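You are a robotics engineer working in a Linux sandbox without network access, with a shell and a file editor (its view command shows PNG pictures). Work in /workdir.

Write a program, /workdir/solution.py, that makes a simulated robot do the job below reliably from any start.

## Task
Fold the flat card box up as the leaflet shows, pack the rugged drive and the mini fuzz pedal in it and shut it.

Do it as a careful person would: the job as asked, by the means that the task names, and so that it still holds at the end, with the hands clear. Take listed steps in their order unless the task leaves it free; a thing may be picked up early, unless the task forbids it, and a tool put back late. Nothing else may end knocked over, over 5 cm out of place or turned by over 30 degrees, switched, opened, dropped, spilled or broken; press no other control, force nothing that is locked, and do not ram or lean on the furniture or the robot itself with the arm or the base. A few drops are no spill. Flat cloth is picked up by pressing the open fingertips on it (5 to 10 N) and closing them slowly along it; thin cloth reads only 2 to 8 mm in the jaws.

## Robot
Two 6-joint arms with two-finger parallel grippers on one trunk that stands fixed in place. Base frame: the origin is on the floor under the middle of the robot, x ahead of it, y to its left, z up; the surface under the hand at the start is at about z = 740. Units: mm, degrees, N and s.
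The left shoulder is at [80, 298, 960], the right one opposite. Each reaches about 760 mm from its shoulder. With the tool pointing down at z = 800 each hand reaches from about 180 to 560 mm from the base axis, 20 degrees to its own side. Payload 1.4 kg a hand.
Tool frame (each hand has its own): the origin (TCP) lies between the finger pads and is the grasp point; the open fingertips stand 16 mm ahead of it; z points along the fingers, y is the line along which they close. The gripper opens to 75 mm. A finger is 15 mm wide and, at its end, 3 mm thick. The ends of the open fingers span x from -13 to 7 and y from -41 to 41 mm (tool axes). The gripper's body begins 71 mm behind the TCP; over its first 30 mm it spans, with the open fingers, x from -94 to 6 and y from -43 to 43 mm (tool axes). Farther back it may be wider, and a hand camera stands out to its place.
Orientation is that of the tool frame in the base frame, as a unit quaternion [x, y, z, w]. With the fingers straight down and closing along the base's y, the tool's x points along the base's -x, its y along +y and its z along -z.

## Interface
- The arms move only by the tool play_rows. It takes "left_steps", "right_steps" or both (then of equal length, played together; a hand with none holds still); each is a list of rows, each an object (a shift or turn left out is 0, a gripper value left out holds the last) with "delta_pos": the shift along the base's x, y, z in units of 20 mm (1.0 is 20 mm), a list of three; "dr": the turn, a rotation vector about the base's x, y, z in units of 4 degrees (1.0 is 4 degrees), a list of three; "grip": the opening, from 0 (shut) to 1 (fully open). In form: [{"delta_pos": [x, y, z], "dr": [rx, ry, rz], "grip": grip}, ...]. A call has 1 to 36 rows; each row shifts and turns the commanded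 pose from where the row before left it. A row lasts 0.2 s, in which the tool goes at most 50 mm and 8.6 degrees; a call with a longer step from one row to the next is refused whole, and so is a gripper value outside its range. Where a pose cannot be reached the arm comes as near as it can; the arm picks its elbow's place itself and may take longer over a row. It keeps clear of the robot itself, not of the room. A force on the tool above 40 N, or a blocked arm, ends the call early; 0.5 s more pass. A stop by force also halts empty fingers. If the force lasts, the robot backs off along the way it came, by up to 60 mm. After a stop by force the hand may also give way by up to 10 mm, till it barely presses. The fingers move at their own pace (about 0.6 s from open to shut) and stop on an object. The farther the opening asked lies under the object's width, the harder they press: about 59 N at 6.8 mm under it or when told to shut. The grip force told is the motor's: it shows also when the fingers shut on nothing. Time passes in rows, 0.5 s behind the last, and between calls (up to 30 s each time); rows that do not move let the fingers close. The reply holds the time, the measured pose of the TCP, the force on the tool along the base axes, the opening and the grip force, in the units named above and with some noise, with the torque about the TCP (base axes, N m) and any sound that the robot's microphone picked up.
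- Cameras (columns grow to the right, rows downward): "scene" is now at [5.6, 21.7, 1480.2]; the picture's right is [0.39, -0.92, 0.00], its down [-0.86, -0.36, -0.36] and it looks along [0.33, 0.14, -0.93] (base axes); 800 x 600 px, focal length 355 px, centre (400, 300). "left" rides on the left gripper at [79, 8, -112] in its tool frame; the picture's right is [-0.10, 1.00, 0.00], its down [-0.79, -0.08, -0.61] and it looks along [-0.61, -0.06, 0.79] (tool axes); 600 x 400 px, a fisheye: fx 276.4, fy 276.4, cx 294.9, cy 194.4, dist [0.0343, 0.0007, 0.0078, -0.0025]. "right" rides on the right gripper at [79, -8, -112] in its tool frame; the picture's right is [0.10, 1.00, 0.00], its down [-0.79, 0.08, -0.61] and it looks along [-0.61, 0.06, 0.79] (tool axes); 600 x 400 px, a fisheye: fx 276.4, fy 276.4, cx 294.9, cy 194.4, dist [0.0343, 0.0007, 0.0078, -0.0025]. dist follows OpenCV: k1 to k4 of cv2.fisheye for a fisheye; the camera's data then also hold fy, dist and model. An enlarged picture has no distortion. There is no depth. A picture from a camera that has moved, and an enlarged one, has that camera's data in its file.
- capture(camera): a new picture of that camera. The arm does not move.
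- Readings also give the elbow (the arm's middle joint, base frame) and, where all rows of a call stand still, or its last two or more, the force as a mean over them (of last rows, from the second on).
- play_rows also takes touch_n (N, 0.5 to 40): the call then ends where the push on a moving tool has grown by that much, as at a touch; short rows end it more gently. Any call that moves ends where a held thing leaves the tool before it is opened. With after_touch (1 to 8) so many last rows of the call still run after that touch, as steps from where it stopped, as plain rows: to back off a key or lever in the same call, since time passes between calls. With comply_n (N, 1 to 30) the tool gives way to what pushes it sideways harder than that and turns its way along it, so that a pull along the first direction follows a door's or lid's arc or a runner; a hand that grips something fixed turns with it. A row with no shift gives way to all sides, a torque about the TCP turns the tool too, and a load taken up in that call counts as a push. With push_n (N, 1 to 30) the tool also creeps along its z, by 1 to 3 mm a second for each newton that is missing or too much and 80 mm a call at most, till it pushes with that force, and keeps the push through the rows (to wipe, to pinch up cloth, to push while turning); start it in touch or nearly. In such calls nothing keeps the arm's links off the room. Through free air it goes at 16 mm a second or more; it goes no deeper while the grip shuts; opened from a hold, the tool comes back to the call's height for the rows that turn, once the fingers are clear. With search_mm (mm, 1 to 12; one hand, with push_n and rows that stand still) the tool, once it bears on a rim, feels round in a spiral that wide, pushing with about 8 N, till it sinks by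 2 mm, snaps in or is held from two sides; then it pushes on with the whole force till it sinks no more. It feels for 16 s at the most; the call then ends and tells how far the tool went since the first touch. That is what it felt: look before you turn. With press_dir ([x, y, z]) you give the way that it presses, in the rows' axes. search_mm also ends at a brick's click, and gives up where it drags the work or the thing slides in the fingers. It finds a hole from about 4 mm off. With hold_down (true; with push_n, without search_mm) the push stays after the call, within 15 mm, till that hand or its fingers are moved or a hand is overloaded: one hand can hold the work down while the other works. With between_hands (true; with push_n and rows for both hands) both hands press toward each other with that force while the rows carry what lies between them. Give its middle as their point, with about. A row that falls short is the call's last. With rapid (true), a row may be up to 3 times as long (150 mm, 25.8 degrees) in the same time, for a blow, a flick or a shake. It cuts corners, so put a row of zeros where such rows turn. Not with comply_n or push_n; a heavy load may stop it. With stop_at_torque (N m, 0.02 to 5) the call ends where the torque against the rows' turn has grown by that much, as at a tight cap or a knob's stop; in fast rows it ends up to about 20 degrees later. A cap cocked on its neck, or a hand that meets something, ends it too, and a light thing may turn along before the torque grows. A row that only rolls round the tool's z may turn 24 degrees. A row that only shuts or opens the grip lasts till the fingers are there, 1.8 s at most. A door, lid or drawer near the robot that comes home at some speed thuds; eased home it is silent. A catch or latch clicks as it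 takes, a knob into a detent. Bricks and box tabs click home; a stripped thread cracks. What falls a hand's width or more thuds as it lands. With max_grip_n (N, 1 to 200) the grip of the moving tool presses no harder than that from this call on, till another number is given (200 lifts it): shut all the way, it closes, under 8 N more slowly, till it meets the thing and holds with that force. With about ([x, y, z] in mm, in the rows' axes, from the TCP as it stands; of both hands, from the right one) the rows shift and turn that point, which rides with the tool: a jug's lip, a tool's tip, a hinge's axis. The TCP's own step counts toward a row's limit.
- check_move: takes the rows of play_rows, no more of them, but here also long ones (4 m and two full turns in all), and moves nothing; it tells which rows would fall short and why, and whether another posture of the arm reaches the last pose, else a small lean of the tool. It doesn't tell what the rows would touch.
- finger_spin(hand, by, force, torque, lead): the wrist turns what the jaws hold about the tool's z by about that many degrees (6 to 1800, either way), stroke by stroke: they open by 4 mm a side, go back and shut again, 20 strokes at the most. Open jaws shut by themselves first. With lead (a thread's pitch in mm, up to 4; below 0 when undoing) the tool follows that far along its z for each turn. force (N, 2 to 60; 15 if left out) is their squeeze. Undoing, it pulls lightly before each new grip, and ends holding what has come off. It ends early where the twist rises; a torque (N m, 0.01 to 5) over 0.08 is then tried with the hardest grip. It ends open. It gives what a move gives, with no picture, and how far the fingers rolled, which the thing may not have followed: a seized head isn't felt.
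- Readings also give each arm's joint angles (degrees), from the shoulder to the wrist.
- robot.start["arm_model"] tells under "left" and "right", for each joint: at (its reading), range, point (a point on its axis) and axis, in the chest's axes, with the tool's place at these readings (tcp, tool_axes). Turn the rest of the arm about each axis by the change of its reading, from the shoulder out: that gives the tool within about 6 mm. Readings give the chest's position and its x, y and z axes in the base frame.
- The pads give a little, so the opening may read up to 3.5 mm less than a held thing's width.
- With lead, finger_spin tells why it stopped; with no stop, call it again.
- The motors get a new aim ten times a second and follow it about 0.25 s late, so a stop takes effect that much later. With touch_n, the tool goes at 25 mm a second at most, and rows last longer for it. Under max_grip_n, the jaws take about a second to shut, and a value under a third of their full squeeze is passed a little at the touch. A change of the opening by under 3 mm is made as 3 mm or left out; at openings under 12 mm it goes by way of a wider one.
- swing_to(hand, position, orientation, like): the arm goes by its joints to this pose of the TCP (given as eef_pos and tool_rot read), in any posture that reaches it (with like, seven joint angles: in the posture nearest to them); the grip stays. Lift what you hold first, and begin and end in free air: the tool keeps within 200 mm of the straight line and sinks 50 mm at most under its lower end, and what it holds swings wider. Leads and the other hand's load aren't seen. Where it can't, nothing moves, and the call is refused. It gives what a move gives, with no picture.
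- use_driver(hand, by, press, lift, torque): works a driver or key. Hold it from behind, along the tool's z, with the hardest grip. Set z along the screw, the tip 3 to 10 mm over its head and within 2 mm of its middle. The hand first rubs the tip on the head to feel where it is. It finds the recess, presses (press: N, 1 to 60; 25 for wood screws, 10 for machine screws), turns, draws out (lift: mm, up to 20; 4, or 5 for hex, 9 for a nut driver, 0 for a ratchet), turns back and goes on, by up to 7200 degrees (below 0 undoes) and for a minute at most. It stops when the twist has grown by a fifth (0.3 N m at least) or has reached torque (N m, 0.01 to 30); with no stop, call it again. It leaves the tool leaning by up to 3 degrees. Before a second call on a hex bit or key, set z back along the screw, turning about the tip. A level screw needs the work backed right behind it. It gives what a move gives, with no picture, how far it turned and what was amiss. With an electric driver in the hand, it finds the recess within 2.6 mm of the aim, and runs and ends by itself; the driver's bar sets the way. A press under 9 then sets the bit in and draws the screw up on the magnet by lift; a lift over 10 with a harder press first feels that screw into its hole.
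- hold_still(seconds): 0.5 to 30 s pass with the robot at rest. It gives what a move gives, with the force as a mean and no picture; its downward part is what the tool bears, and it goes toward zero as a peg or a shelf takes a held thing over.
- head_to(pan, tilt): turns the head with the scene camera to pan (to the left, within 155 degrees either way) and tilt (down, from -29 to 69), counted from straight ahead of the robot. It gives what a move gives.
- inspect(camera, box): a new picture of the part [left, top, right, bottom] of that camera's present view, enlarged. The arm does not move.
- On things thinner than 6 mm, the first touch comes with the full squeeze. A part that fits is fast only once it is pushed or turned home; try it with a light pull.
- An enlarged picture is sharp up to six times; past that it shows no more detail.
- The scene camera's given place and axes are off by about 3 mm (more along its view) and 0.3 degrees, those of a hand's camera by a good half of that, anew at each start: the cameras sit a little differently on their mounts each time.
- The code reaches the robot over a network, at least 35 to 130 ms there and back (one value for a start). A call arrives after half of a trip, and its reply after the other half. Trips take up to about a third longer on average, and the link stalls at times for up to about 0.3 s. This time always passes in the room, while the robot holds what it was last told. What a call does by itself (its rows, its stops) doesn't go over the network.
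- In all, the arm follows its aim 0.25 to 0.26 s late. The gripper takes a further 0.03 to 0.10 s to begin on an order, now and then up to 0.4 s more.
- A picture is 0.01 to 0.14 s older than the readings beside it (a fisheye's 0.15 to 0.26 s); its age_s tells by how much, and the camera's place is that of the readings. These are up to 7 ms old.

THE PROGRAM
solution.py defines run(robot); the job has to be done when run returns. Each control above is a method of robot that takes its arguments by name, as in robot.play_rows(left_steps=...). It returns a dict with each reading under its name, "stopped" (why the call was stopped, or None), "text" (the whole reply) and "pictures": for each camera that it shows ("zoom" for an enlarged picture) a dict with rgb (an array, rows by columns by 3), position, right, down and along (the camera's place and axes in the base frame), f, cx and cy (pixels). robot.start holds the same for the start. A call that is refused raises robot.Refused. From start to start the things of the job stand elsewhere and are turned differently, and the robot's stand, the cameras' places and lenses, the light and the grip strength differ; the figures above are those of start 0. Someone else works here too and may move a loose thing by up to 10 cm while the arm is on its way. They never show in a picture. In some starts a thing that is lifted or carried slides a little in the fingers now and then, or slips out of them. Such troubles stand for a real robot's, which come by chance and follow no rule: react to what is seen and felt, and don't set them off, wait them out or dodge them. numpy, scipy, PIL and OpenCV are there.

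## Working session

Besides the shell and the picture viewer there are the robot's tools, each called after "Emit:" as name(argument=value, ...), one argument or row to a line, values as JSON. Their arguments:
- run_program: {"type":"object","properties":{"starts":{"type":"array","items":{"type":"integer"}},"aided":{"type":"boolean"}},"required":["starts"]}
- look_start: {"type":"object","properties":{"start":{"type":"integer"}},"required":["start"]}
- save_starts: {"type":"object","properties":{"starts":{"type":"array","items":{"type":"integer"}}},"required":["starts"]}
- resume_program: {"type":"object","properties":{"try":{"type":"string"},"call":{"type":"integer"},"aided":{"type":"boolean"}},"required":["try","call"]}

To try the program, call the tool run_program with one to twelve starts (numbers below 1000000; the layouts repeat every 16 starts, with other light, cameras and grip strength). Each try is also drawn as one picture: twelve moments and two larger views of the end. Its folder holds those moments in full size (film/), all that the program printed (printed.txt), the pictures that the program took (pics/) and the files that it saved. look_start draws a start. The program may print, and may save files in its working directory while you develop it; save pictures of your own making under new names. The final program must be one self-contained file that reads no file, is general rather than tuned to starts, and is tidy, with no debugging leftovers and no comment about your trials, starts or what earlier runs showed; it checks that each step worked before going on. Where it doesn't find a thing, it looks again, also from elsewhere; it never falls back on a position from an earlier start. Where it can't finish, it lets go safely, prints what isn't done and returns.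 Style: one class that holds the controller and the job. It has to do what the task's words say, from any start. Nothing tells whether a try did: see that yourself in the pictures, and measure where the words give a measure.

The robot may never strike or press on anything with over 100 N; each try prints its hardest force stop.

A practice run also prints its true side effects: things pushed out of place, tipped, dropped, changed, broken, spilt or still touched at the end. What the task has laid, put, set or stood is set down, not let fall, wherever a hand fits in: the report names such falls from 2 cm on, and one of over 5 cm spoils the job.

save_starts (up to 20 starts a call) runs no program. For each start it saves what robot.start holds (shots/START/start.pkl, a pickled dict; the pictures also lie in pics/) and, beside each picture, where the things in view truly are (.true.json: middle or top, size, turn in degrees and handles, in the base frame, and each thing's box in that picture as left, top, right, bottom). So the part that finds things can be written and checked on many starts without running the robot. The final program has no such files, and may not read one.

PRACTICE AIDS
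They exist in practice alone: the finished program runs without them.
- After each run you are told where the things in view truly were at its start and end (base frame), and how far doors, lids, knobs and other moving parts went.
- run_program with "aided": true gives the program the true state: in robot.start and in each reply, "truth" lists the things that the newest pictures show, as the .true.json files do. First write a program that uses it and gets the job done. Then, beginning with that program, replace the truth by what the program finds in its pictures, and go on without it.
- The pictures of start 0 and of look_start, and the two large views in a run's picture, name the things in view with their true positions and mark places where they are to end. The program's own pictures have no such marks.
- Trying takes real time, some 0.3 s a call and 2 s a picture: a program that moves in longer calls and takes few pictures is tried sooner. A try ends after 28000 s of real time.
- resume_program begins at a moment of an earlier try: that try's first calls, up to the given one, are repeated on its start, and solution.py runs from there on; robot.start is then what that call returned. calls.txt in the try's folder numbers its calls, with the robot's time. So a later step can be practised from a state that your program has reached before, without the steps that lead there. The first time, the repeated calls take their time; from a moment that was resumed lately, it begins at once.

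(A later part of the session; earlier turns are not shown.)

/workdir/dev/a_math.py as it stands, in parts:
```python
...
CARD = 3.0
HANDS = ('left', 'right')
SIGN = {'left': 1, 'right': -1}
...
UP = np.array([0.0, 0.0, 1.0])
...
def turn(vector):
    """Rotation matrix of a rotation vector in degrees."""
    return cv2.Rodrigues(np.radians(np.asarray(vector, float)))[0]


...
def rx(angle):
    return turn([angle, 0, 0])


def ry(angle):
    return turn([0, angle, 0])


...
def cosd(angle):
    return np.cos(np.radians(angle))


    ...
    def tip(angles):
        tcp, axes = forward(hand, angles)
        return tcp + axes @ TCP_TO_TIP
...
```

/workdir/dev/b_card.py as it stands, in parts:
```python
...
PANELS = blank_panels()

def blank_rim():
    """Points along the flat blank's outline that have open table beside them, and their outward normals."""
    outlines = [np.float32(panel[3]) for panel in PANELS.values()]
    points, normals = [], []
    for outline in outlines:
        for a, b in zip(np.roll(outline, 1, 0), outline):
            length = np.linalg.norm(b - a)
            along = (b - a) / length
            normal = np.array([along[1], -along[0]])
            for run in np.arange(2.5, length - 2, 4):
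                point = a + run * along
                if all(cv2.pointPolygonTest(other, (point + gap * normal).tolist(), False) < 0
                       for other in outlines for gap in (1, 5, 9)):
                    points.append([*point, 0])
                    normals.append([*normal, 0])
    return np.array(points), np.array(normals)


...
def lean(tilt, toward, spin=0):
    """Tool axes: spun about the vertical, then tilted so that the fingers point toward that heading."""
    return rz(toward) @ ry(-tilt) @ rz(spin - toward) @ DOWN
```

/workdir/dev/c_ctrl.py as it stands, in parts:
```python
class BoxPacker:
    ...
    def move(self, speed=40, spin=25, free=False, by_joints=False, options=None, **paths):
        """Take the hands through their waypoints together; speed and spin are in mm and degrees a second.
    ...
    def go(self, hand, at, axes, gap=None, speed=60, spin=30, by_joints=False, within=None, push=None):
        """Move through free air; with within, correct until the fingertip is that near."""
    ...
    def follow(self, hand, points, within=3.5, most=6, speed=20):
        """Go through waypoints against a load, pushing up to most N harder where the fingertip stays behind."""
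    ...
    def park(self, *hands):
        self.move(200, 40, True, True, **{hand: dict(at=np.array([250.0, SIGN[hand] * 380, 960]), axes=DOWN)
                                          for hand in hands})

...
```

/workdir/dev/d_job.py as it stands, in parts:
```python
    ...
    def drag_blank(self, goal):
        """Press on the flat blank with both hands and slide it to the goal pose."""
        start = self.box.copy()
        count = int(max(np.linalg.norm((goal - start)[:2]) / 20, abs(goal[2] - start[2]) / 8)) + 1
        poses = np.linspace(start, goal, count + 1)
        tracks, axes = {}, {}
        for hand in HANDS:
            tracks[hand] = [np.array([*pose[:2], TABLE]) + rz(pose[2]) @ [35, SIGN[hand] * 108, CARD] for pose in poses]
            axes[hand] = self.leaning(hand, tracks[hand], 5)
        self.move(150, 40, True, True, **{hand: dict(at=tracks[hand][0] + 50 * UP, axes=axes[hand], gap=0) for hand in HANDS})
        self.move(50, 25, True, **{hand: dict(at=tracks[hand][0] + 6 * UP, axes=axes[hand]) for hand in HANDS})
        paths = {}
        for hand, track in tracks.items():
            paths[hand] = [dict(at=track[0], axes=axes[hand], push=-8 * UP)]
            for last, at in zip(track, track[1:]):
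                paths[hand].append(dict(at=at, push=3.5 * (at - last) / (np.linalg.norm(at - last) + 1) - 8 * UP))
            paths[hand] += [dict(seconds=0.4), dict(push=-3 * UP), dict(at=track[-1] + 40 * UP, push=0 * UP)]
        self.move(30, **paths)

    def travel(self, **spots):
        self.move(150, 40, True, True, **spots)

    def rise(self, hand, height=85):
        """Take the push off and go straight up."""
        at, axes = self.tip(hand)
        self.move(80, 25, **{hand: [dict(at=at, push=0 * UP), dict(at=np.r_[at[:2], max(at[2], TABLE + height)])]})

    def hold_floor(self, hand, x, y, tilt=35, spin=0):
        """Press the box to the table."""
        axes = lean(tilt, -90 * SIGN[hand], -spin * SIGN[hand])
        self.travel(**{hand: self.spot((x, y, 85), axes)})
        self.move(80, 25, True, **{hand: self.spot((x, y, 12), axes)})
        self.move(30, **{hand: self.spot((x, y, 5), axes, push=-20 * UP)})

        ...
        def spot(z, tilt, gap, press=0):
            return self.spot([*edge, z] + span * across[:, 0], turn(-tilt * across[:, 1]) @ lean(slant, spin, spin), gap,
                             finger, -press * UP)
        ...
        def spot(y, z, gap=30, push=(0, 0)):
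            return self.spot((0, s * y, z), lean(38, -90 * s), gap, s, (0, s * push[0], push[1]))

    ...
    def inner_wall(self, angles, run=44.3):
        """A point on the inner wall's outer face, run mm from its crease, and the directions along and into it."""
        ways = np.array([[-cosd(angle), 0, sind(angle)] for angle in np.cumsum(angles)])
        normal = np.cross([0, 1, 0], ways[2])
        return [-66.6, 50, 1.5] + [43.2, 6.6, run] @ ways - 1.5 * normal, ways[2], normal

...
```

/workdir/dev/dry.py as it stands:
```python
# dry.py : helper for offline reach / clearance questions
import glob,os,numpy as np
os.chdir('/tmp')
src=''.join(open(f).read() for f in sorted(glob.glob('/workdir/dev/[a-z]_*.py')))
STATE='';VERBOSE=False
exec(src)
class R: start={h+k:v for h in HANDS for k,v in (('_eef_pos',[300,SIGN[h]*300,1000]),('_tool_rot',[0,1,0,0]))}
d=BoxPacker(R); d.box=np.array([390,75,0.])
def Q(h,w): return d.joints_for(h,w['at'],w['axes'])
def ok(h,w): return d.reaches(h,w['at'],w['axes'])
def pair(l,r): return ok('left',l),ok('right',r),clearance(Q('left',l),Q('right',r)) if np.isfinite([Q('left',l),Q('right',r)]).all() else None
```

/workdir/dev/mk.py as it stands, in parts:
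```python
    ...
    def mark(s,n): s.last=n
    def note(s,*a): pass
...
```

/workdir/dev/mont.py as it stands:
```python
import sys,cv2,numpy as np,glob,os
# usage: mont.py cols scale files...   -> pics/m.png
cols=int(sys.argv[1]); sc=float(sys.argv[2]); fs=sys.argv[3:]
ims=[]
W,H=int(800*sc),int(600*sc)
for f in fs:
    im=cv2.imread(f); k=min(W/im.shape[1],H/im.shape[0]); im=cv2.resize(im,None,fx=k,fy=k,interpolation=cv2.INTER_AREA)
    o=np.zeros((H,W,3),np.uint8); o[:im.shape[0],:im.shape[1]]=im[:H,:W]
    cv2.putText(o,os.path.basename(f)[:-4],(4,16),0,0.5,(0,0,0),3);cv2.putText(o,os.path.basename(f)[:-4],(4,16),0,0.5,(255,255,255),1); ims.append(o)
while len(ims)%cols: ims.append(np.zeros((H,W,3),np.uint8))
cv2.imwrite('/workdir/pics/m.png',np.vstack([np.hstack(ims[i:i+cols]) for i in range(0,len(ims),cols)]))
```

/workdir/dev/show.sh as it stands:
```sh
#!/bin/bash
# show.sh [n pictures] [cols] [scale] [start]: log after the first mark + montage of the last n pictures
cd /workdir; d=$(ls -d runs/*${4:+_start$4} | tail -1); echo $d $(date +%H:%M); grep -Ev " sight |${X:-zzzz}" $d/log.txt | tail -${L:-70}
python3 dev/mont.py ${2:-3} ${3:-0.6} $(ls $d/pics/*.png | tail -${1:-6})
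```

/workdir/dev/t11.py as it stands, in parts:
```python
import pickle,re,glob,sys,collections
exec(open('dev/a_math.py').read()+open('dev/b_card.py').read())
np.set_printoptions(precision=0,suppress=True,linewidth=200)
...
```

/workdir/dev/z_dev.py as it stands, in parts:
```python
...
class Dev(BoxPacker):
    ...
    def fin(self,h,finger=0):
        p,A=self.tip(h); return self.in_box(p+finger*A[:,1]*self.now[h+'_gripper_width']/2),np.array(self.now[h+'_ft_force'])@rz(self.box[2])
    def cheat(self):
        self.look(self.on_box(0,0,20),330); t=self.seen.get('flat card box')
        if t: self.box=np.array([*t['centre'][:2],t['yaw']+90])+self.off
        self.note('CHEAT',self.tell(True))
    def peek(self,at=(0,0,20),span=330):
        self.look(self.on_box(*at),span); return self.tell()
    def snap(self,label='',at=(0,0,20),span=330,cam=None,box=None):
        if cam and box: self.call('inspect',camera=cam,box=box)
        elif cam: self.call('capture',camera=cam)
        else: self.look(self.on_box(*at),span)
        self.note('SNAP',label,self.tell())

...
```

```bash
cd /workdir
cat > dev/e10.py <<'E'
def experiment(d):
    global VERBOSE
    VERBOSE=False
    d.rise('right'); d.park('right'); d.cheat()
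    ax=lean(0,0,-90)
    d.travel(left=d.spot((-62,0,85),lean(0,0,0)))
    d.go('left',**d.spot((-62,0,56),lean(0,0,0)),within=1.5)
    for f in (5,10,15,20,25,29):
        d.move(20,left=[d.spot((-62,0,46),lean(0,0,0),push=-f*UP),dict(seconds=1)]); d.note(f,*d.fin('left'),d.peek())
    d.rise('left'); d.park('left'); d.cheat(); d.snap('',(-60,0,20),150)
E
python3 dev/mk.py dev/e10.py 057 end
```

```text
resume call 258
```

Emit:
resume_program(
  try="057_start13",
  call=258,
  aided=true,
)

```text
start 13: the program ran to its end; ended at 502 s after 21 calls; force stops 0; side effects: none; picture: runs/058_start13/film.png
truly, at the start (base frame, mm): flat card box middle [332.0, 72.0, 741.0], turned -71.0 degrees; rugged drive middle [481.0, -154.0, 749.0], turned -56.0 degrees; flat card box inside top [333.0, 72.0, 743.0], turned -71.0 degrees; mini fuzz pedal middle [343.0, -172.0, 756.0], turned 107.0 degrees; flat card box left side middle [296.0, 179.0, 741.0], turned to 0.0 degrees (shut 90.0, open 0.0); flat card box back wall middle [415.0, 100.0, 741.0], turned to -0.0 degrees (shut 90.0, open 0.0); flat card box front wall middle [248.0, 43.0, 741.0], turned to -0.0 degrees (shut 90.0, open 0.0); flat card box left back ear middle [379.0, 207.0, 741.0], turned to 0.0 degrees (shut 90.0, open 0.0); flat card box left front ear middle [210.0, 150.0, 741.0], turned to -0.0 degrees (shut 90.0, open 0.0); flat card box wall top middle [225.0, 35.0, 741.0], turned to -0.0 degrees (shut 90.0, open 0.0); flat card box inner wall middle [202.0, 27.0, 741.0], turned to -0.0 degrees (shut 90.0, open 0.0); flat card box right side middle [368.0, -36.0, 741.0], turned to 0.0 degrees (shut 90.0, open 0.0); flat card box lid middle [494.0, 126.0,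 741.0], turned to -0.0 degrees (shut 90.0, open 0.0); flat card box right back ear middle [451.0, -7.0, 741.0], turned to 0.0 degrees (shut 90.0, open 0.0); flat card box right front ear middle [283.0, -64.0, 741.0], turned to 0.0 degrees (shut 90.0, open 0.0); flat card box left lid wing middle [464.0, 225.0, 741.0], turned to 0.0 degrees (shut 90.0, open 0.0)
truly, at the end (base frame, mm): flat card box middle [385.0, 83.0, 742.0], turned -86.0 degrees; rugged drive middle [481.0, -154.0, 749.0], turned -56.0 degrees; flat card box inside top [386.0, 84.0, 743.0], turned -86.0 degrees; mini fuzz pedal middle [343.0, -172.0, 756.0], turned 107.0 degrees; cleaner bottle cap middle [241.0, -420.0, 748.0], turned 90.0 degrees; folded teal t-shirt middle [365.0, 457.0, 771.0], turned -89.0 degrees; duster middle [386.0, -344.0, 756.0], its own corners [[372.0, -228.0, 742.0], [313.0, -317.0, 741.0], [302.0, -437.0, 741.0], [453.0, -351.0, 741.0]], 29% lying open; folded teal t-shirt middle [373.0, 462.0, 750.0], turned -91.0 degrees; flat card box left side middle [379.0, 176.0, 763.0], turned to 86.9 degrees (shut 90.0, open 0.0); flat card box left front ear middle [315.0, 145.0, 764.0], turned to 84.8 degrees (shut 90.0, open 0.0); head cleaner bottle middle [495.0, -435.0, 780.0], turned -90.0 degrees; swab tube middle [500.0, -315.0, 780.0], turned -90.0 degrees; dust brush middle [500.0, -255.0, 776.0], turned -90.0 degrees; caddy middle [364.0, -600.0, 766.0], turned -90.0 degrees; flat card box inner wall middle [315.0, 79.0, 786.0], turned to 62.4 degrees (shut 90.0, open 0.0); flat card box wall top middle [293.0, 77.0, 779.0], turned to 55.6 degrees (shut 90.0, open 0.0)
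truly, parts that move: flat card box left side turns from 90 (shut) to 0 (open) degrees: 0 at the start, 0 to 90.4 on the way, 86.9 at the end; flat card box back wall turns from 90 (shut) to 0 (open) degrees: -0 at the start, -0.2 to 0.1 on the way, -0.1 at the end; flat card box front wall turns from 90 (shut) to 0 (open) degrees: -0 at the start, -0.3 to 91.8 on the way, 52.4 at the end; flat card box left back ear turns from 90 (shut) to 0 (open) degrees: 0 at the start, 0 to 92.8 on the way, 92.4 at the end; flat card box left front ear turns from 90 (shut) to 0 (open) degrees: -0 at the start, -0 to 103.4 on the way, 84.8 at the end; flat card box wall top turns from 90 (shut) to 0 (open) degrees: -0 at the start, -0 to 97.8 on the way, 55.6 at the end; flat card box inner wall turns from 90 (shut) to 0 (open) degrees: -0 at the start, -1.2 to 109.9 on the way, 62.4 at the end; flat card box right side turns from 90 (shut) to 0 (open) degrees: 0 at the start, 0 to 90.4 on the way, 86.9 at the end
```

```bash
cd /workdir && L=70 X=follow dev/show.sh 3 3 0.6
```

```text
runs/058_start13 06:38
261 CHEAT I=63 lf=84 ls=86 T=54 box=[385, 83, 741],4,t0
265 5 [-64.    3.1  46.4] [-1.8  0.8  9.5] F=53 lf=85 ls=87 rf=85 rs=87 box=[385, 83, 742],4,t0
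267 10 [-61.3   3.3  42.9] [-0.7  0.5 14. ] F=55 I=67 lf=88 ls=90 rf=88 rs=90 T=56
269 15 [-61.1   3.7  42.1] [-0.5  0.1 18.4] 
271 20 [-61.1   4.   41.6] [-0.8 -0.6 22.4] F=56
273 25 [-61.9   4.4  40.9] [-1.4  0.2 27.1] 
275 29 [-64.9   6.1  37.1] [-0.4  0.3 29.2] 
278 CHEAT I=62 lf=85 ls=87 T=56 box=[385, 83, 742],4,t0
279 SNAP  
279 === MARK end t 502.0 F [5.5, 1.1, 2.7] [-0.2, 0.5, -1.2]
```

View /workdir/pics/m.png

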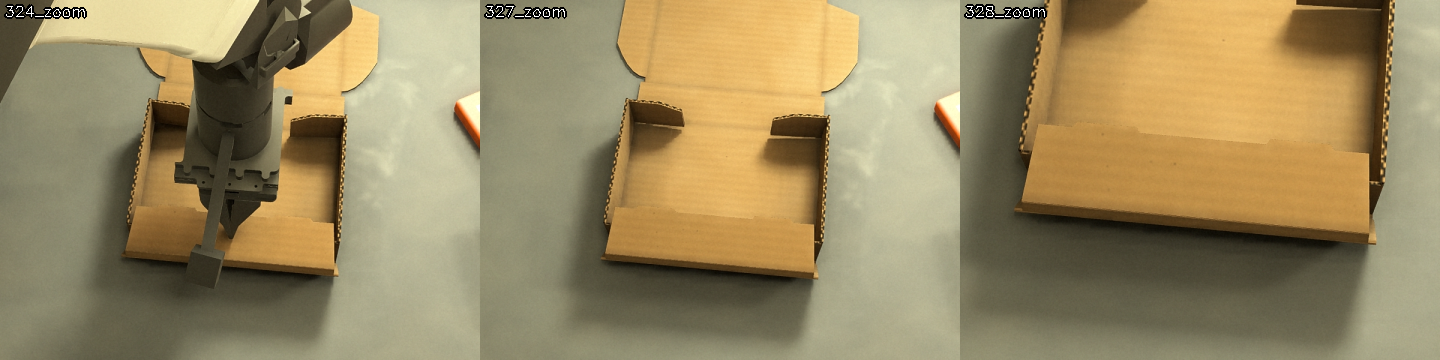

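```bash
cd /workdir && cat > dev/e10.py <<'E'
def experiment(d):
    global VERBOSE
    VERBOSE=False
    d.hold_floor('right',15,-30,30,55); hand='left'
    def peek(): 
        d.peek((-60,0,20),200); return [d.seen.get('flat card box '+k,{}).get('now') for k in ('front wall','wall top','inner wall')]
    def roll_over(angles, tilt, push, off=0, up=0):
        edge, along, normal = d.inner_wall(angles, 32)
        at = edge - off * normal + [0, 0, up]
        return d.spot(at, ry(-tilt) @ rx(-25) @ lean(0, 0, -90), min(56, at[0] + 69 + 44*cosd(angles[0])), 1, (push[0], 0, push[1]))
    d.travel(left=roll_over((52,55,62),10,(0,0),10,40))
    d.move(50,25,True,left=roll_over((52,55,62),10,(0,0),10))
    for a in (((65,60,62),10,(2,-3)),((80,72,64),8,(2,-6)),((90,84,68),3,(1,-7)),((90,84,80),0,(0,-6))):
        d.move(15,left=[roll_over(*a),dict(seconds=.6)]); d.note(a,d.now['left_gripper_width'],peek())
    for g in (13,10,7):
        d.move(10,options=dict(max_grip_n=25),left=[dict(roll_over((90,90,90),0,(0,-6)),gap=g),dict(seconds=1)]); d.note(g,d.now['left_gripper_width'],d.now['left_finger_force'],peek())
    d.mark('squeezed')
    d.rise('right'); ax=lean(30,90,0)
    d.move(60,30,True,right=d.spot((15,-60,85),ax)); d.move(60,30,True,right=d.spot((-61,-50,80),ax))
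    d.go('right',**d.spot((-61,-50,56),ax),within=1.5)
    for f in (6,12,18,24):
        d.move(20,right=[d.spot((-61,-50,47),ax,push=-f*UP),dict(seconds=1)]); d.note(f,*d.fin('right'),peek())
    for g in (10,13,20):
        d.move(10,left=[dict(gap=g),dict(seconds=1)]); d.note(g,d.now['left_gripper_width'],d.now['left_finger_force'],peek())
    d.rise('left'); d.park('left'); d.rise('right'); d.park('right'); d.cheat(); d.snap('',(-60,0,20),150)
E
python3 dev/mk.py dev/e10.py 058 end
```

```text
resume call 279
```

Emit:
resume_program(
  try="058_start13",
  call=279,
  aided=true,
)

```text
start 13: the program ran to its end; ended at 568 s after 44 calls; force stops 0; side effects: none; picture: runs/059_start13/film.png
truly, at the start (base frame, mm): flat card box middle [332.0, 72.0, 741.0], turned -71.0 degrees; rugged drive middle [481.0, -154.0, 749.0], turned -56.0 degrees; flat card box inside top [333.0, 72.0, 743.0], turned -71.0 degrees; mini fuzz pedal middle [343.0, -172.0, 756.0], turned 107.0 degrees; flat card box left side middle [296.0, 179.0, 741.0], turned to 0.0 degrees (shut 90.0, open 0.0); flat card box back wall middle [415.0, 100.0, 741.0], turned to -0.0 degrees (shut 90.0, open 0.0); flat card box front wall middle [248.0, 43.0, 741.0], turned to -0.0 degrees (shut 90.0, open 0.0); flat card box left back ear middle [379.0, 207.0, 741.0], turned to 0.0 degrees (shut 90.0, open 0.0); flat card box left front ear middle [210.0, 150.0, 741.0], turned to -0.0 degrees (shut 90.0, open 0.0); flat card box wall top middle [225.0, 35.0, 741.0], turned to -0.0 degrees (shut 90.0, open 0.0); flat card box inner wall middle [202.0, 27.0, 741.0], turned to -0.0 degrees (shut 90.0, open 0.0); flat card box right side middle [368.0, -36.0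, 741.0], turned to 0.0 degrees (shut 90.0, open 0.0); flat card box lid middle [494.0, 126.0, 741.0], turned to -0.0 degrees (shut 90.0, open 0.0); flat card box right back ear middle [451.0, -7.0, 741.0], turned to 0.0 degrees (shut 90.0, open 0.0); flat card box right front ear middle [283.0, -64.0, 741.0], turned to 0.0 degrees (shut 90.0, open 0.0); flat card box left lid wing middle [464.0, 225.0, 741.0], turned to 0.0 degrees (shut 90.0, open 0.0)
truly, at the end (base frame, mm): flat card box middle [382.0, 86.0, 742.0], turned -85.0 degrees; rugged drive middle [481.0, -154.0, 749.0], turned -56.0 degrees; flat card box inside top [384.0, 87.0, 743.0], turned -85.0 degrees; mini fuzz pedal middle [343.0, -172.0, 756.0], turned 107.0 degrees; cleaner bottle cap middle [241.0, -420.0, 748.0], turned 90.0 degrees; folded teal t-shirt middle [365.0, 457.0, 771.0], turned -89.0 degrees; duster middle [386.0, -344.0, 756.0], its own corners [[372.0, -228.0, 742.0], [313.0, -317.0, 741.0], [302.0, -437.0, 741.0], [453.0, -351.0, 741.0]], 29% lying open; folded teal t-shirt middle [373.0, 462.0, 750.0], turned -91.0 degrees; flat card box left side middle [374.0, 179.0, 763.0], turned to 85.9 degrees (shut 90.0, open 0.0); flat card box left front ear middle [310.0, 146.0, 765.0], turned to 84.0 degrees (shut 90.0, open 0.0); head cleaner bottle middle [495.0, -435.0, 780.0], turned -90.0 degrees; swab tube middle [500.0, -315.0, 780.0], turned -90.0 degrees; dust brush middle [500.0, -255.0, 776.0], turned -90.0 degrees; flat card box inner wall middle [309.0, 80.0, 791.0], turned to 67.7 degrees (shut 90.0, open 0.0); flat card box left back ear middle [438.0, 160.0, 765.0], turned to 92.3 degrees (shut 90.0, open 0.0); flat card box wall top middle [290.0, 78.0, 779.0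], turned to 36.5 degrees (shut 90.0, open 0.0)
truly, parts that move: flat card box left side turns from 90 (shut) to 0 (open) degrees: 0 at the start, 0 to 92.2 on the way, 85.9 at the end; flat card box back wall turns from 90 (shut) to 0 (open) degrees: -0 at the start, -0.2 to 0.1 on the way, -0.1 at the end; flat card box front wall turns from 90 (shut) to 0 (open) degrees: -0 at the start, -0 to 90.9 on the way, 52.5 at the end; flat card box left back ear turns from 90 (shut) to 0 (open) degrees: 0 at the start, 0 to 92.4 on the way, 92.3 at the end; flat card box left front ear turns from 90 (shut) to 0 (open) degrees: -0 at the start, -0 to 91.2 on the way, 84 at the end; flat card box wall top turns from 90 (shut) to 0 (open) degrees: -0 at the start, -0 to 71.1 on the way, 36.5 at the end; flat card box inner wall turns from 90 (shut) to 0 (open) degrees: -0 at the start, -0 to 121.6 on the way, 67.7 at the end; flat card box right side turns from 90 (shut) to 0 (open) degrees: 0 at the start, 0 to 92.2 on the way, 85.2 at the end
```

```bash
cd /workdir && L=70 X=follow dev/show.sh 3 3 0.6
```

```text
runs/059_start13 06:41
286 ((65, 60, 62), 10, (2, -3)) 37.0 [59.8, 57.4, 64.7]
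288 ((80, 72, 64), 8, (2, -6)) 36.6 [68.8, 47.8, 75.0]
290 ((90, 84, 68), 3, (1, -7)) 31.0 [79.1, 11.0, 110.9]
292 ((90, 84, 80), 0, (0, -6)) 21.8 [90.9, 12.4, 115.8]
294 13 21.1 22.8 [90.9, 18.3, 112.2]
296 10 19.8 22.2 [90.9, 21.4, 112.9]
298 7 16.5 23.8 [90.7, 28.1, 121.6]
298 === MARK squeezed t 532.1 F [-3.1, 6.8, 25.5] [-0.4, 0.0, 18.6]
305 6 [-65.2 -54.   45.9] [ 2.1 -0.3 12.1] [90.2, 66.8, 113.0]
307 12 [-66.1 -54.5  44.6] [ 3.  -1.3 16.4] [90.2, 66.9, 113.0]
309 18 [-68.9 -56.   41.9] [ 1.3 -1.7 22. ] [90.1, 67.1, 112.8]
311 24 [-71.2 -57.3  39.2] [ 2.9  0.2 27. ] [90.1, 67.3, 112.6]
313 10 11.2 8.2 [89.6, 70.9, 105.4]
315 13 11.2 7.9 [89.6, 70.9, 105.4]
317 20 20.1 0.1 [89.4, 71.1, 105.1]
322 CHEAT I=68 lb=92 lf=84 ls=86 T=36 box=[382, 86, 742],5,t0
323 SNAP  
323 === MARK end t 568.2 F [1.6, 0.0, -0.1] [6.4, 0.4, 2.9]
```

```bash
cd /workdir && cat > dev/e10.py <<'E'
def experiment(d):
    global VERBOSE
    VERBOSE=False
    def peek(): 
        d.peek((-60,0,20),200); return [d.seen.get('flat card box '+k,{}).get('now') for k in ('front wall','wall top','inner wall')],d.now['left_gripper_width'],d.now['left_finger_force'],d.fin('left')[0]
    d.note(*peek())
    for f in (18,13,10):
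        d.move(10,options=dict(max_grip_n=f),left=[dict(gap=f/10),dict(seconds=3)]); d.note(f,*peek())
    for t in (6,12,18,24,12,0):
        d.move(10,10,options=dict(max_grip_n=15),left=[d.spot((-63.5+t*.25,50,14),ry(t)@rx(-22)@lean(0,0,-90),0,0,-5*UP),dict(seconds=1)]); d.note(t,*peek())
    d.move(30,options=dict(max_grip_n=200),left=[dict(push=0*UP),dict(gap=40),d.spot((-63,50,90),rx(-22)@lean(0,0,-90),40)])
    d.park('left'); d.rise('right'); d.park('right'); d.cheat(); d.snap('',(-60,0,20),150)
E
python3 dev/mk.py dev/e10.py 057 squeezed
```

```text
resume call 255
DRY clear [(5, 7, 7), (37, 7, 7)] ('experiment', 829)
```

Emit:
resume_program(
  try="057_start13",
  call=255,
  aided=true,
)

```text
start 13: the program ran to its end; ended at 507 s after 25 calls; force stops 0; side effects: none; picture: runs/060_start13/film.png
truly, at the start (base frame, mm): flat card box middle [332.0, 72.0, 741.0], turned -71.0 degrees; rugged drive middle [481.0, -154.0, 749.0], turned -56.0 degrees; flat card box inside top [333.0, 72.0, 743.0], turned -71.0 degrees; mini fuzz pedal middle [343.0, -172.0, 756.0], turned 107.0 degrees; flat card box left side middle [296.0, 179.0, 741.0], turned to 0.0 degrees (shut 90.0, open 0.0); flat card box back wall middle [415.0, 100.0, 741.0], turned to -0.0 degrees (shut 90.0, open 0.0); flat card box front wall middle [248.0, 43.0, 741.0], turned to -0.0 degrees (shut 90.0, open 0.0); flat card box left back ear middle [379.0, 207.0, 741.0], turned to 0.0 degrees (shut 90.0, open 0.0); flat card box left front ear middle [210.0, 150.0, 741.0], turned to -0.0 degrees (shut 90.0, open 0.0); flat card box wall top middle [225.0, 35.0, 741.0], turned to -0.0 degrees (shut 90.0, open 0.0); flat card box inner wall middle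 [202.0, 27.0, 741.0], turned to -0.0 degrees (shut 90.0, open 0.0); flat card box right side middle [368.0, -36.0, 741.0], turned to 0.0 degrees (shut 90.0, open 0.0); flat card box lid middle [494.0, 126.0, 741.0], turned to -0.0 degrees (shut 90.0, open 0.0); flat card box right back ear middle [451.0, -7.0, 741.0], turned to 0.0 degrees (shut 90.0, open 0.0); flat card box right front ear middle [283.0, -64.0, 741.0], turned to 0.0 degrees (shut 90.0, open 0.0); flat card box left lid wing middle [464.0, 225.0, 741.0], turned to 0.0 degrees (shut 90.0, open 0.0)
truly, at the end (base frame, mm): flat card box middle [385.0, 83.0, 741.0], turned -86.0 degrees; rugged drive middle [481.0, -154.0, 749.0], turned -56.0 degrees; flat card box inside top [386.0, 83.0, 743.0], turned -86.0 degrees; mini fuzz pedal middle [343.0, -172.0, 756.0], turned 107.0 degrees; cleaner bottle cap middle [241.0, -420.0, 748.0], turned 90.0 degrees; folded teal t-shirt middle [365.0, 457.0, 771.0], turned -89.0 degrees; duster middle [386.0, -344.0, 756.0], its own corners [[372.0, -228.0, 742.0], [313.0, -317.0, 741.0], [302.0, -437.0, 741.0], [453.0, -351.0, 741.0]], 29% lying open; folded teal t-shirt middle [373.0, 462.0, 750.0], turned -91.0 degrees; flat card box left side middle [379.0, 175.0, 763.0], turned to 88.7 degrees (shut 90.0, open 0.0); flat card box left front ear middle [317.0, 144.0, 764.0], turned to 89.5 degrees (shut 90.0, open 0.0); head cleaner bottle middle [495.0, -435.0, 780.0], turned -90.0 degrees; swab tube middle [500.0, -315.0, 780.0], turned -90.0 degrees; dust brush middle [500.0, -255.0, 776.0], turned -90.0 degrees; flat card box wall top middle [321.0, 79.0, 785.0], turned to 79.9 degrees (shut 90.0, open 0.0); caddy middle [364.0, -600.0, 766.0],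 turned -90.0 degrees; flat card box left back ear middle [442.0, 155.0, 763.0], turned to 92.4 degrees (shut 90.0, open 0.0)
truly, parts that move: flat card box left side turns from 90 (shut) to 0 (open) degrees: 0 at the start, 0 to 90 on the way, 88.7 at the end; flat card box back wall turns from 90 (shut) to 0 (open) degrees: -0 at the start, -0.2 to 0.2 on the way, 0.1 at the end; flat card box front wall turns from 90 (shut) to 0 (open) degrees: -0 at the start, -0.3 to 91.8 on the way, 89.4 at the end; flat card box left back ear turns from 90 (shut) to 0 (open) degrees: 0 at the start, 0 to 92.8 on the way, 92.4 at the end; flat card box left front ear turns from 90 (shut) to 0 (open) degrees: -0 at the start, -0 to 103.4 on the way, 89.5 at the end; flat card box wall top turns from 90 (shut) to 0 (open) degrees: -0 at the start, -0 to 97.8 on the way, 79.9 at the end; flat card box inner wall turns from 90 (shut) to 0 (open) degrees: -0 at the start, -1.2 to 109.9 on the way, 99 at the end; flat card box right side turns from 90 (shut) to 0 (open) degrees: 0 at the start, 0 to 90 on the way, 88.7 at the end
```

```bash
cd /workdir && L=70 X=follow dev/show.sh 3 3 0.6
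```

```text
runs/060_start13 06:44
256 [89.9, 70.2, 109.9] 8.6 36.3 [-63.5  54.5  12.7]
258 18 [89.9, 70.2, 109.9] 8.6 37.2 [-63.6  54.5  12.8]
260 13 [89.9, 70.2, 109.9] 8.6 37.2 [-63.7  54.4  12.8]
262 10 [89.9, 70.2, 109.9] 8.6 36.8 [-63.7  54.4  12.8]
264 6 [90.6, 77.0, 103.5] 10.2 19.1 [-63.2  53.8  12.3]
264 CLEAR [(5, 7, 7), (40, 7, 7)]
265 TEXT ['heard: click, click']
266 12 [90.6, 79.9, 100.6] 13.9 18.6 [-64.7  54.2  11.3]
266 CLEAR [(-5, 7, 7), (33, 7, 7)]
268 18 [90.6, 80.2, 100.3] 17.8 17.3 [-65.9  54.9  10.6]
268 CLEAR [(-15, 7, 7), (27, 7, 7)]
270 24 [90.6, 80.3, 100.3] 22.1 17.3 [-67.7  55.1   9.6]
270 CLEAR [(-12, 7, 7), (31, 7, 3)]
272 12 [90.6, 80.2, 100.3] 14.5 12.9 [-65.3  54.1  10.2]
272 CLEAR [(9, 7, 7), (47, 7, 3)]
274 0 [89.6, 80.2, 100.3] 9.2 12.2 [-63.4  53.5   9.4]
279 CHEAT lb=92 lf=90 ls=89 T=80 box=[385, 83, 741],4,t0
280 SNAP  
280 === MARK end t 506.7 F [0.6, 0.5, -0.5] [6.0, 0.7, 3.0]
```

```bash
cd /workdir
python3 - <<'E'
p='dev/b_card.py'; s=open(p).read()
s=s.replace('''

def blank_rim():''','''

def folded(name, folds, points=(0, 0, 0)):
    """Where points of a panel, given as on the flat blank, lie with these fold angles; and the panel's axes."""
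    points, axes = np.asarray(points, float), np.eye(3)
    while name != 'floor':
        parent, crease, axis, _ = PANELS[name]
        swing, pivot = turn(folds.get(name, 0) * np.array([*axis, 0])), np.array([*crease, CARD / 2])
        points, axes, name = (points - pivot) @ swing.T + pivot, swing @ axes, parent
    return points, axes


def blank_rim():''',1)
open(p,'w').write(s)
p='dev/d_job.py'; s=open(p).read()
s=s.replace('''x, y, tilt=35, spin=0):
        """Press the box to the table."""
        axes = lean(tilt, -90 * SIGN[hand], -spin * SIGN[hand])''','''x, y, tilt=35, spin=0, toward=90):
        """Press the box to the table."""
        axes = lean(tilt, -toward * SIGN[hand], -spin * SIGN[hand])''')
s+='''
    def tip_tray(self):
        """Tip the tray back by its front wall, so that the table bends the back wall's crease."""
        def spot(angle=0, up=0, gap=0, force=0):
            crease = np.array([66.6, 0, 1.5])
            return self.spot(crease + ry(angle) @ ([-63.3, 30, 12 + up] - crease), ry(angle) @ lean(10, -90, -90), gap,
                             push=-force * UP)
        self.travel(left=spot(0, 70, 40))
        self.go('left', **spot(0, 0, 40), within=2)
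        self.move(25, 15, left=[spot(), dict(seconds=0.6), spot(8, force=5), spot(20, force=6), spot(32, force=6), dict(seconds=2)])
        self.note('tipped',self.peek())
        self.move(25, 15, left=[spot(20, force=4), spot(8, force=1), spot(force=1), spot(gap=40)])
        self.rise('left')

    def wing_grip(self, hand, back, lid, wing=0, gap=0, out=0, push=(0, 0, 0)):
        """The waypoint at which a hand has the upper corner of its wing between the jaws."""
        s = SIGN[hand]
        at, axes = folded(hand + ' wing', {'back': back, 'lid': lid, hand + ' wing': wing}, (194, s * 109, 1.5))
        axes = axes @ ry(90) @ lean(36, -90 * s, -90 * s)
        return self.spot(at - out * axes[:, 2], axes, gap, push=push)

    def raise_lid(self):
        def lift(back, force=2.2, out=0, up=0):
            at, lid = folded('lid', dict(back=back, lid=min(back / 3, 8)), (203, 122.6, 0))
            axes = lean(38, -90, -back)
            return self.spot(at + np.interp(back, [4, 20], [14, 24]) * axes[:, 2] + [0, out, up], axes, 50, 1,
                             force * lid[:, 2] - [0, 0.5 * force * cosd(back), 0], way=lid[:, 2])
        self.travel(left=lift(4, 0, 22, 75))
        self.move(60, 25, True, left=lift(4, 0, 22, 6))
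        self.move(25, left=[lift(4, -1.5, 20), lift(4, -1, -4)])
        for b in (12,22,35,50,65,80,90):
            self.follow('left',[lift(b)],most=1.5,within=6,speed=35); self.note(b,self.planned['left'][0]-self.tip('left')[0],self.peek((80,0,60),400))
        self.move(20, left=[self.wing_grip('left', 90, 6, 0, 12, push=(-1, 0, 0)), self.wing_grip('left', 90, 6, push=(0, 0, -3)), dict(seconds=0.6)])
        self.note('pinched',self.now['left_gripper_width'],self.peek((80,0,60),400))

    def twist_wings(self):
        def both(*steps):
            self.move(40, 20, **{hand: [self.wing_grip(hand, *step, push=(0, 0, -2.5)) for step in steps] + [dict(seconds=2)] for hand in HANDS})
            self.note(steps[-1],self.now['left_gripper_width'],self.now['right_gripper_width'],[self.planned[h][0]-self.tip(h)[0] for h in HANDS],self.peek((80,0,60),400))
        self.travel(right=self.wing_grip('right', 90, 6, 0, 50, 60))
        self.go('right', **self.wing_grip('right', 90, 6, 0, 50), within=2)
        both((90,6)); self.mark('both')
        both((90,20),(90,35),(90,50))
        both((90,35),(88,20),(80,15))
        both(*[(80,15,w) for w in (15,30,45,60)])
        both(*[(80,15,w) for w in (75,90,105)])
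        self.move(40, 25, **{hand: [self.wing_grip(hand, *step) for step in ((75,15,80),(65,20,58),(65,20,58,30),(65,20,58,30,50))] for hand in HANDS})
'''
open(p,'w').write(s)
E
cat > dev/e10.py <<'E'
def experiment(d):
    global VERBOSE
    VERBOSE=False
    d.tip_tray(); d.park('left'); d.cheat(); d.mark('tipped')
    d.hold_floor('right',-12,-30,35,45,45)
    d.raise_lid(); d.rise('right'); d.note(d.peek((80,0,60),400)); d.mark('raised')
    d.travel(right=d.spot((0,-160,150),lean(35,90,70)))
    d.twist_wings(); d.park(*HANDS); d.cheat()
E
python3 dev/mk.py dev/e10.py 060 end
```

```text
resume call 280
DRY EXC [('experiment', 882), ('raise_lid', 770), ('travel', 604), ('move', 843), ('move', 337)] RuntimeError('the left hand does not reach [276. 366. 950.] [nan nan nan nan nan nan]')
```

```bash
cd /workdir && cat > /tmp/q.py <<'E'
exec(open('/workdir/dev/dry.py').read())
d.box=np.array([390,80,0.])
for x in (165,180):
 for t,tw,sp in ((38,-90,-30),(42,-65,-20),(45,-55,-20),(45,-55,-40),(48,-50,-30)):
    A=lean(t,tw,sp); w=d.spot(np.array([x,122.6,10])+14*A[:,2],A,50,1); print(x,(t,tw,sp),Q('left',w).round())
for h in HANDS:
  for st in ((90,6,0,50,60),(90,6),(90,50),(80,15),(80,15,50),(80,15,105),(65,20,58,30,50)):
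    print(h,st,Q(h,d.wing_grip(h,*st)).round(),ok(h,d.wing_grip(h,*st)),pair(d.wing_grip('left',*st),d.wing_grip('right',*st))[2])
E
python3 /tmp/q.py
```

```text
165 (38, -90, -30) [  3.  72.  46.  60.  52. -26.]
165 (42, -65, -20) [  3.  54.  83.  20.  54. -10.]
165 (45, -55, -20) [ 3. 49. 95.  3. 56. -7.]
165 (45, -55, -40) [  5.  47. 100.  -0.  57. -26.]
165 (48, -50, -30) [  4.  47. 104.  -9.  58. -14.]
180 (38, -90, -30) [  3.  80.  30.  68.  52. -26.]
180 (42, -65, -20) [  3.  57.  77.  23.  54. -10.]
180 (45, -55, -20) [ 3. 52. 90.  6. 56. -7.]
180 (45, -55, -40) [  4.  50.  95.   3.  57. -26.]
180 (48, -50, -30) [  4.  49.  99.  -6.  58. -15.]
left (90, 6, 0, 50, 60) [  0.  20.  95.  59.  54. -90.] True (213, 7, 7)
left (90, 6) [  6.  23. 102.  45.  55. -83.] True (143, 7, 7)
left (90, 50) [ 10.   5. 165. -44.  62. -82.] True (143, 7, 7)
left (80, 15) [  6.  26.  98.  47.  55. -83.] True (143, 7, 7)
left (80, 15, 50) [ 13.   8. 127.   7.  75. -23.] True (122, 7, 7)
left (80, 15, 105) [ 29.  11. 123.  14. 116.  36.] True (-8, 3, 3)
left (65, 20, 58, 30, 50) [ 11.   9. 111.  30.  77. -17.] True (146, 7, 7)
right (90, 6, 0, 50, 60) [ 24.  23.  91.  44.  60. -62.] True (213, 7, 7)
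right (90, 6) [ 28.  30.  93.  34.  61. -58.] True (143, 7, 7)
right (90, 50) [ 44.  18. 148. -45.  91. -63.] True (143, 7, 7)
right (80, 15) [ 27.  32.  89.  36.  61. -58.] True (143, 7, 7)
right (80, 15, 50) [ 37.  21. 110.   9.  91.  -4.] True (122, 7, 7)
right (80, 15, 105) [ 48.  33.  90.  34. 125.  56.] True (-8, 3, 3)
right (65, 20, 58, 30, 50) [34. 22. 95. 31. 89.  3.] True (146, 7, 7)
```

```bash
cd /workdir && python3 - <<'E'
p='dev/d_job.py'; s=open(p).read()
s=s.replace("(203, 122.6, 0))\n            axes = lean(38, -90, -back)","(175 + back / 3, 122.6, 0))\n            axes = lean(40 - back / 25, -72 - back / 5, -np.interp(back, [0, 90], [18, 90]))")
s=s.replace('''        both(*[(80,15,w) for w in (75,90,105)])
''','''        for hand in HANDS:
            self.move(40, 20, **{hand: [self.wing_grip(hand, 80, 15, w, push=(0, 0, -2.5)) for w in (75, 90, 105)] + [dict(seconds=2)]})
            self.note(hand,self.now[hand+'_gripper_width'],self.peek((80,0,60),400))
            self.move(40, 20, **{hand: [self.wing_grip(hand, 80, 15, w, push=(0, 0, -2.5)) for w in (90, 75, 60)]})
''').replace("((75,15,80),(65,20,58),","((65,20,58),")
open(p,'w').write(s)
E
python3 dev/mk.py dev/e10.py 060 end
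```

```text
resume call 280
```

Emit:
resume_program(
  try="060_start13",
  call=280,
  aided=true,
)

```text
start 13: the program ran to its end; ended at 614 s after 55 calls; force stops 0; side effects: none; picture: runs/061_start13/film.png
truly, at the start (base frame, mm): flat card box middle [332.0, 72.0, 741.0], turned -71.0 degrees; rugged drive middle [481.0, -154.0, 749.0], turned -56.0 degrees; flat card box inside top [333.0, 72.0, 743.0], turned -71.0 degrees; mini fuzz pedal middle [343.0, -172.0, 756.0], turned 107.0 degrees; flat card box left side middle [296.0, 179.0, 741.0], turned to 0.0 degrees (shut 90.0, open 0.0); flat card box back wall middle [415.0, 100.0, 741.0], turned to -0.0 degrees (shut 90.0, open 0.0); flat card box front wall middle [248.0, 43.0, 741.0], turned to -0.0 degrees (shut 90.0, open 0.0); flat card box left back ear middle [379.0, 207.0, 741.0], turned to 0.0 degrees (shut 90.0, open 0.0); flat card box left front ear middle [210.0, 150.0, 741.0], turned to -0.0 degrees (shut 90.0, open 0.0); flat card box wall top middle [225.0, 35.0, 741.0], turned to -0.0 degrees (shut 90.0, open 0.0); flat card box inner wall middle [202.0, 27.0, 741.0], turned to -0.0 degrees (shut 90.0, open 0.0); flat card box right side middle [368.0, -36.0, 741.0], turned to 0.0 degrees (shut 90.0, open 0.0); flat card box lid middle [494.0, 126.0, 741.0], turned to -0.0 degrees (shut 90.0, open 0.0); flat card box right back ear middle [451.0, -7.0, 741.0], turned to 0.0 degrees (shut 90.0, open 0.0); flat card box right front ear middle [283.0, -64.0, 741.0], turned to 0.0 degrees (shut 90.0, open 0.0); flat card box left lid wing middle [464.0, 225.0, 741.0], turned to 0.0 degrees (shut 90.0, open 0.0)
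truly, at the end (base frame, mm): flat card box middle [385.0, 83.0, 741.0], turned -88.0 degrees; rugged drive middle [481.0, -154.0, 749.0], turned -56.0 degrees; flat card box inside top [386.0, 83.0, 743.0], turned -88.0 degrees; mini fuzz pedal middle [343.0, -172.0, 756.0], turned 107.0 degrees; cleaner bottle cap middle [241.0, -420.0, 748.0], turned 90.0 degrees; folded teal t-shirt middle [365.0, 457.0, 771.0], turned -89.0 degrees; duster middle [386.0, -344.0, 756.0], its own corners [[372.0, -228.0, 742.0], [313.0, -317.0, 741.0], [302.0, -437.0, 741.0], [453.0, -351.0, 741.0]], 29% lying open; folded teal t-shirt middle [373.0, 462.0, 750.0], turned -91.0 degrees; flat card box left front ear middle [319.0, 145.0, 764.0], turned to 89.5 degrees (shut 90.0, open 0.0); flat card box left side middle [381.0, 175.0, 763.0], turned to 88.7 degrees (shut 90.0, open 0.0); head cleaner bottle middle [495.0, -435.0, 780.0], turned -90.0 degrees; swab tube middle [500.0, -315.0, 780.0], turned -90.0 degrees; dust brush middle [500.0, -255.0, 776.0], turned -90.0 degrees; flat card box wall top middle [321.0, 80.0, 785.0], turned to 80.1 degrees (shut 90.0, open 0.0); caddy middle [364.0, -600.0, 766.0], turned -90.0 degrees; flat card box left back ear middle [444.0, 153.0, 763.0], turned to 92.3 degrees (shut 90.0, open 0.0)
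truly, parts that move: flat card box left side turns from 90 (shut) to 0 (open) degrees: 0 at the start, 0 to 88.7 on the way, 88.7 at the end; flat card box back wall turns from 90 (shut) to 0 (open) degrees: -0 at the start, -0 to 47.6 on the way, 15 at the end; flat card box front wall turns from 90 (shut) to 0 (open) degrees: -0 at the start, -0 to 90.6 on the way, 89.4 at the end; flat card box left back ear turns from 90 (shut) to 0 (open) degrees: 0 at the start, 0 to 92.4 on the way, 92.3 at the end; flat card box left front ear turns from 90 (shut) to 0 (open) degrees: -0 at the start, -0 to 90 on the way, 89.5 at the end; flat card box wall top turns from 90 (shut) to 0 (open) degrees: -0 at the start, -0 to 81.1 on the way, 80.1 at the end; flat card box inner wall turns from 90 (shut) to 0 (open) degrees: -0 at the start, -0 to 109.9 on the way, 98.8 at the end; flat card box right side turns from 90 (shut) to 0 (open) degrees: 0 at the start, 0 to 88.7 on the way, 88.7 at the end
```

```bash
cd /workdir && L=70 X=follow dev/show.sh 18 6 0.33
```

```text
runs/061_start13 06:51
285 tipped B=26 F=91 L=1 T=81 box=[409, 81, 772],3,t27
289 CHEAT F=89 I=99 lb=92 lf=90 ls=89 T=80 box=[383, 85, 741],4,t0
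289 === MARK tipped t 530.1 F [0.9, -1.1, -4.6] [0.6, 0.5, -0.3]
297 12 [ 1.7 -6.9  1.8] B=13 box=[384, 84, 741],3,t0
299 22 [ 2.  -9.2  2.6] B=20 lw=3 L=5 box=[384, 83, 741],3,t0
301 35 [ 3.5 -9.5  3.8] B=31 lw=5 L=9 box=[384, 83, 741],2,t0
303 50 [  5.8 -10.5   5.5] B=48 box=[385, 83, 741],2,t0
305 65 [12.1 -3.4  4.4] B=15 lw=0 L=-2
307 80 [17.  -3.4  5.5] 
309 90 [18.1 -2.3  6.1] 
311 pinched 0.0 
313 
313 === MARK raised t 562.1 F [0.3, 0.2, 0.1] [0.8, -1.6, -4.4]
320 (90, 6) 0.0 0.0 [array([ 6.5, -3.2,  6.3]), array([5.1, 4. , 2.7])] 
320 === MARK both t 573.3 F [-1.5, 0.4, -0.4] [-6.9, -4.0, -0.4]
322 (90, 50) 0.0 0.0 [array([15.4, -4.2, 17.2]), array([14.1, 13. , 23.3])] 
324 (80, 15) 0.0 0.0 [array([ 7.6, -3.7,  7.2]), array([ 8.8,  6.5, 12.6])] 
326 (80, 15, 60) 0.0 0.0 [array([13.9, -4.3, 13.7]), array([12.6,  9.8, 18.6])] 
328 left 0.0 
331 right 0.0 
335 CHEAT F=89 I=99 lb=92 lf=90 ls=89 T=80 box=[385, 83, 741],2,t0
335 === MARK end t 613.6 F [0.7, -0.2, -5.2] [6.2, -1.2, 2.8]
```

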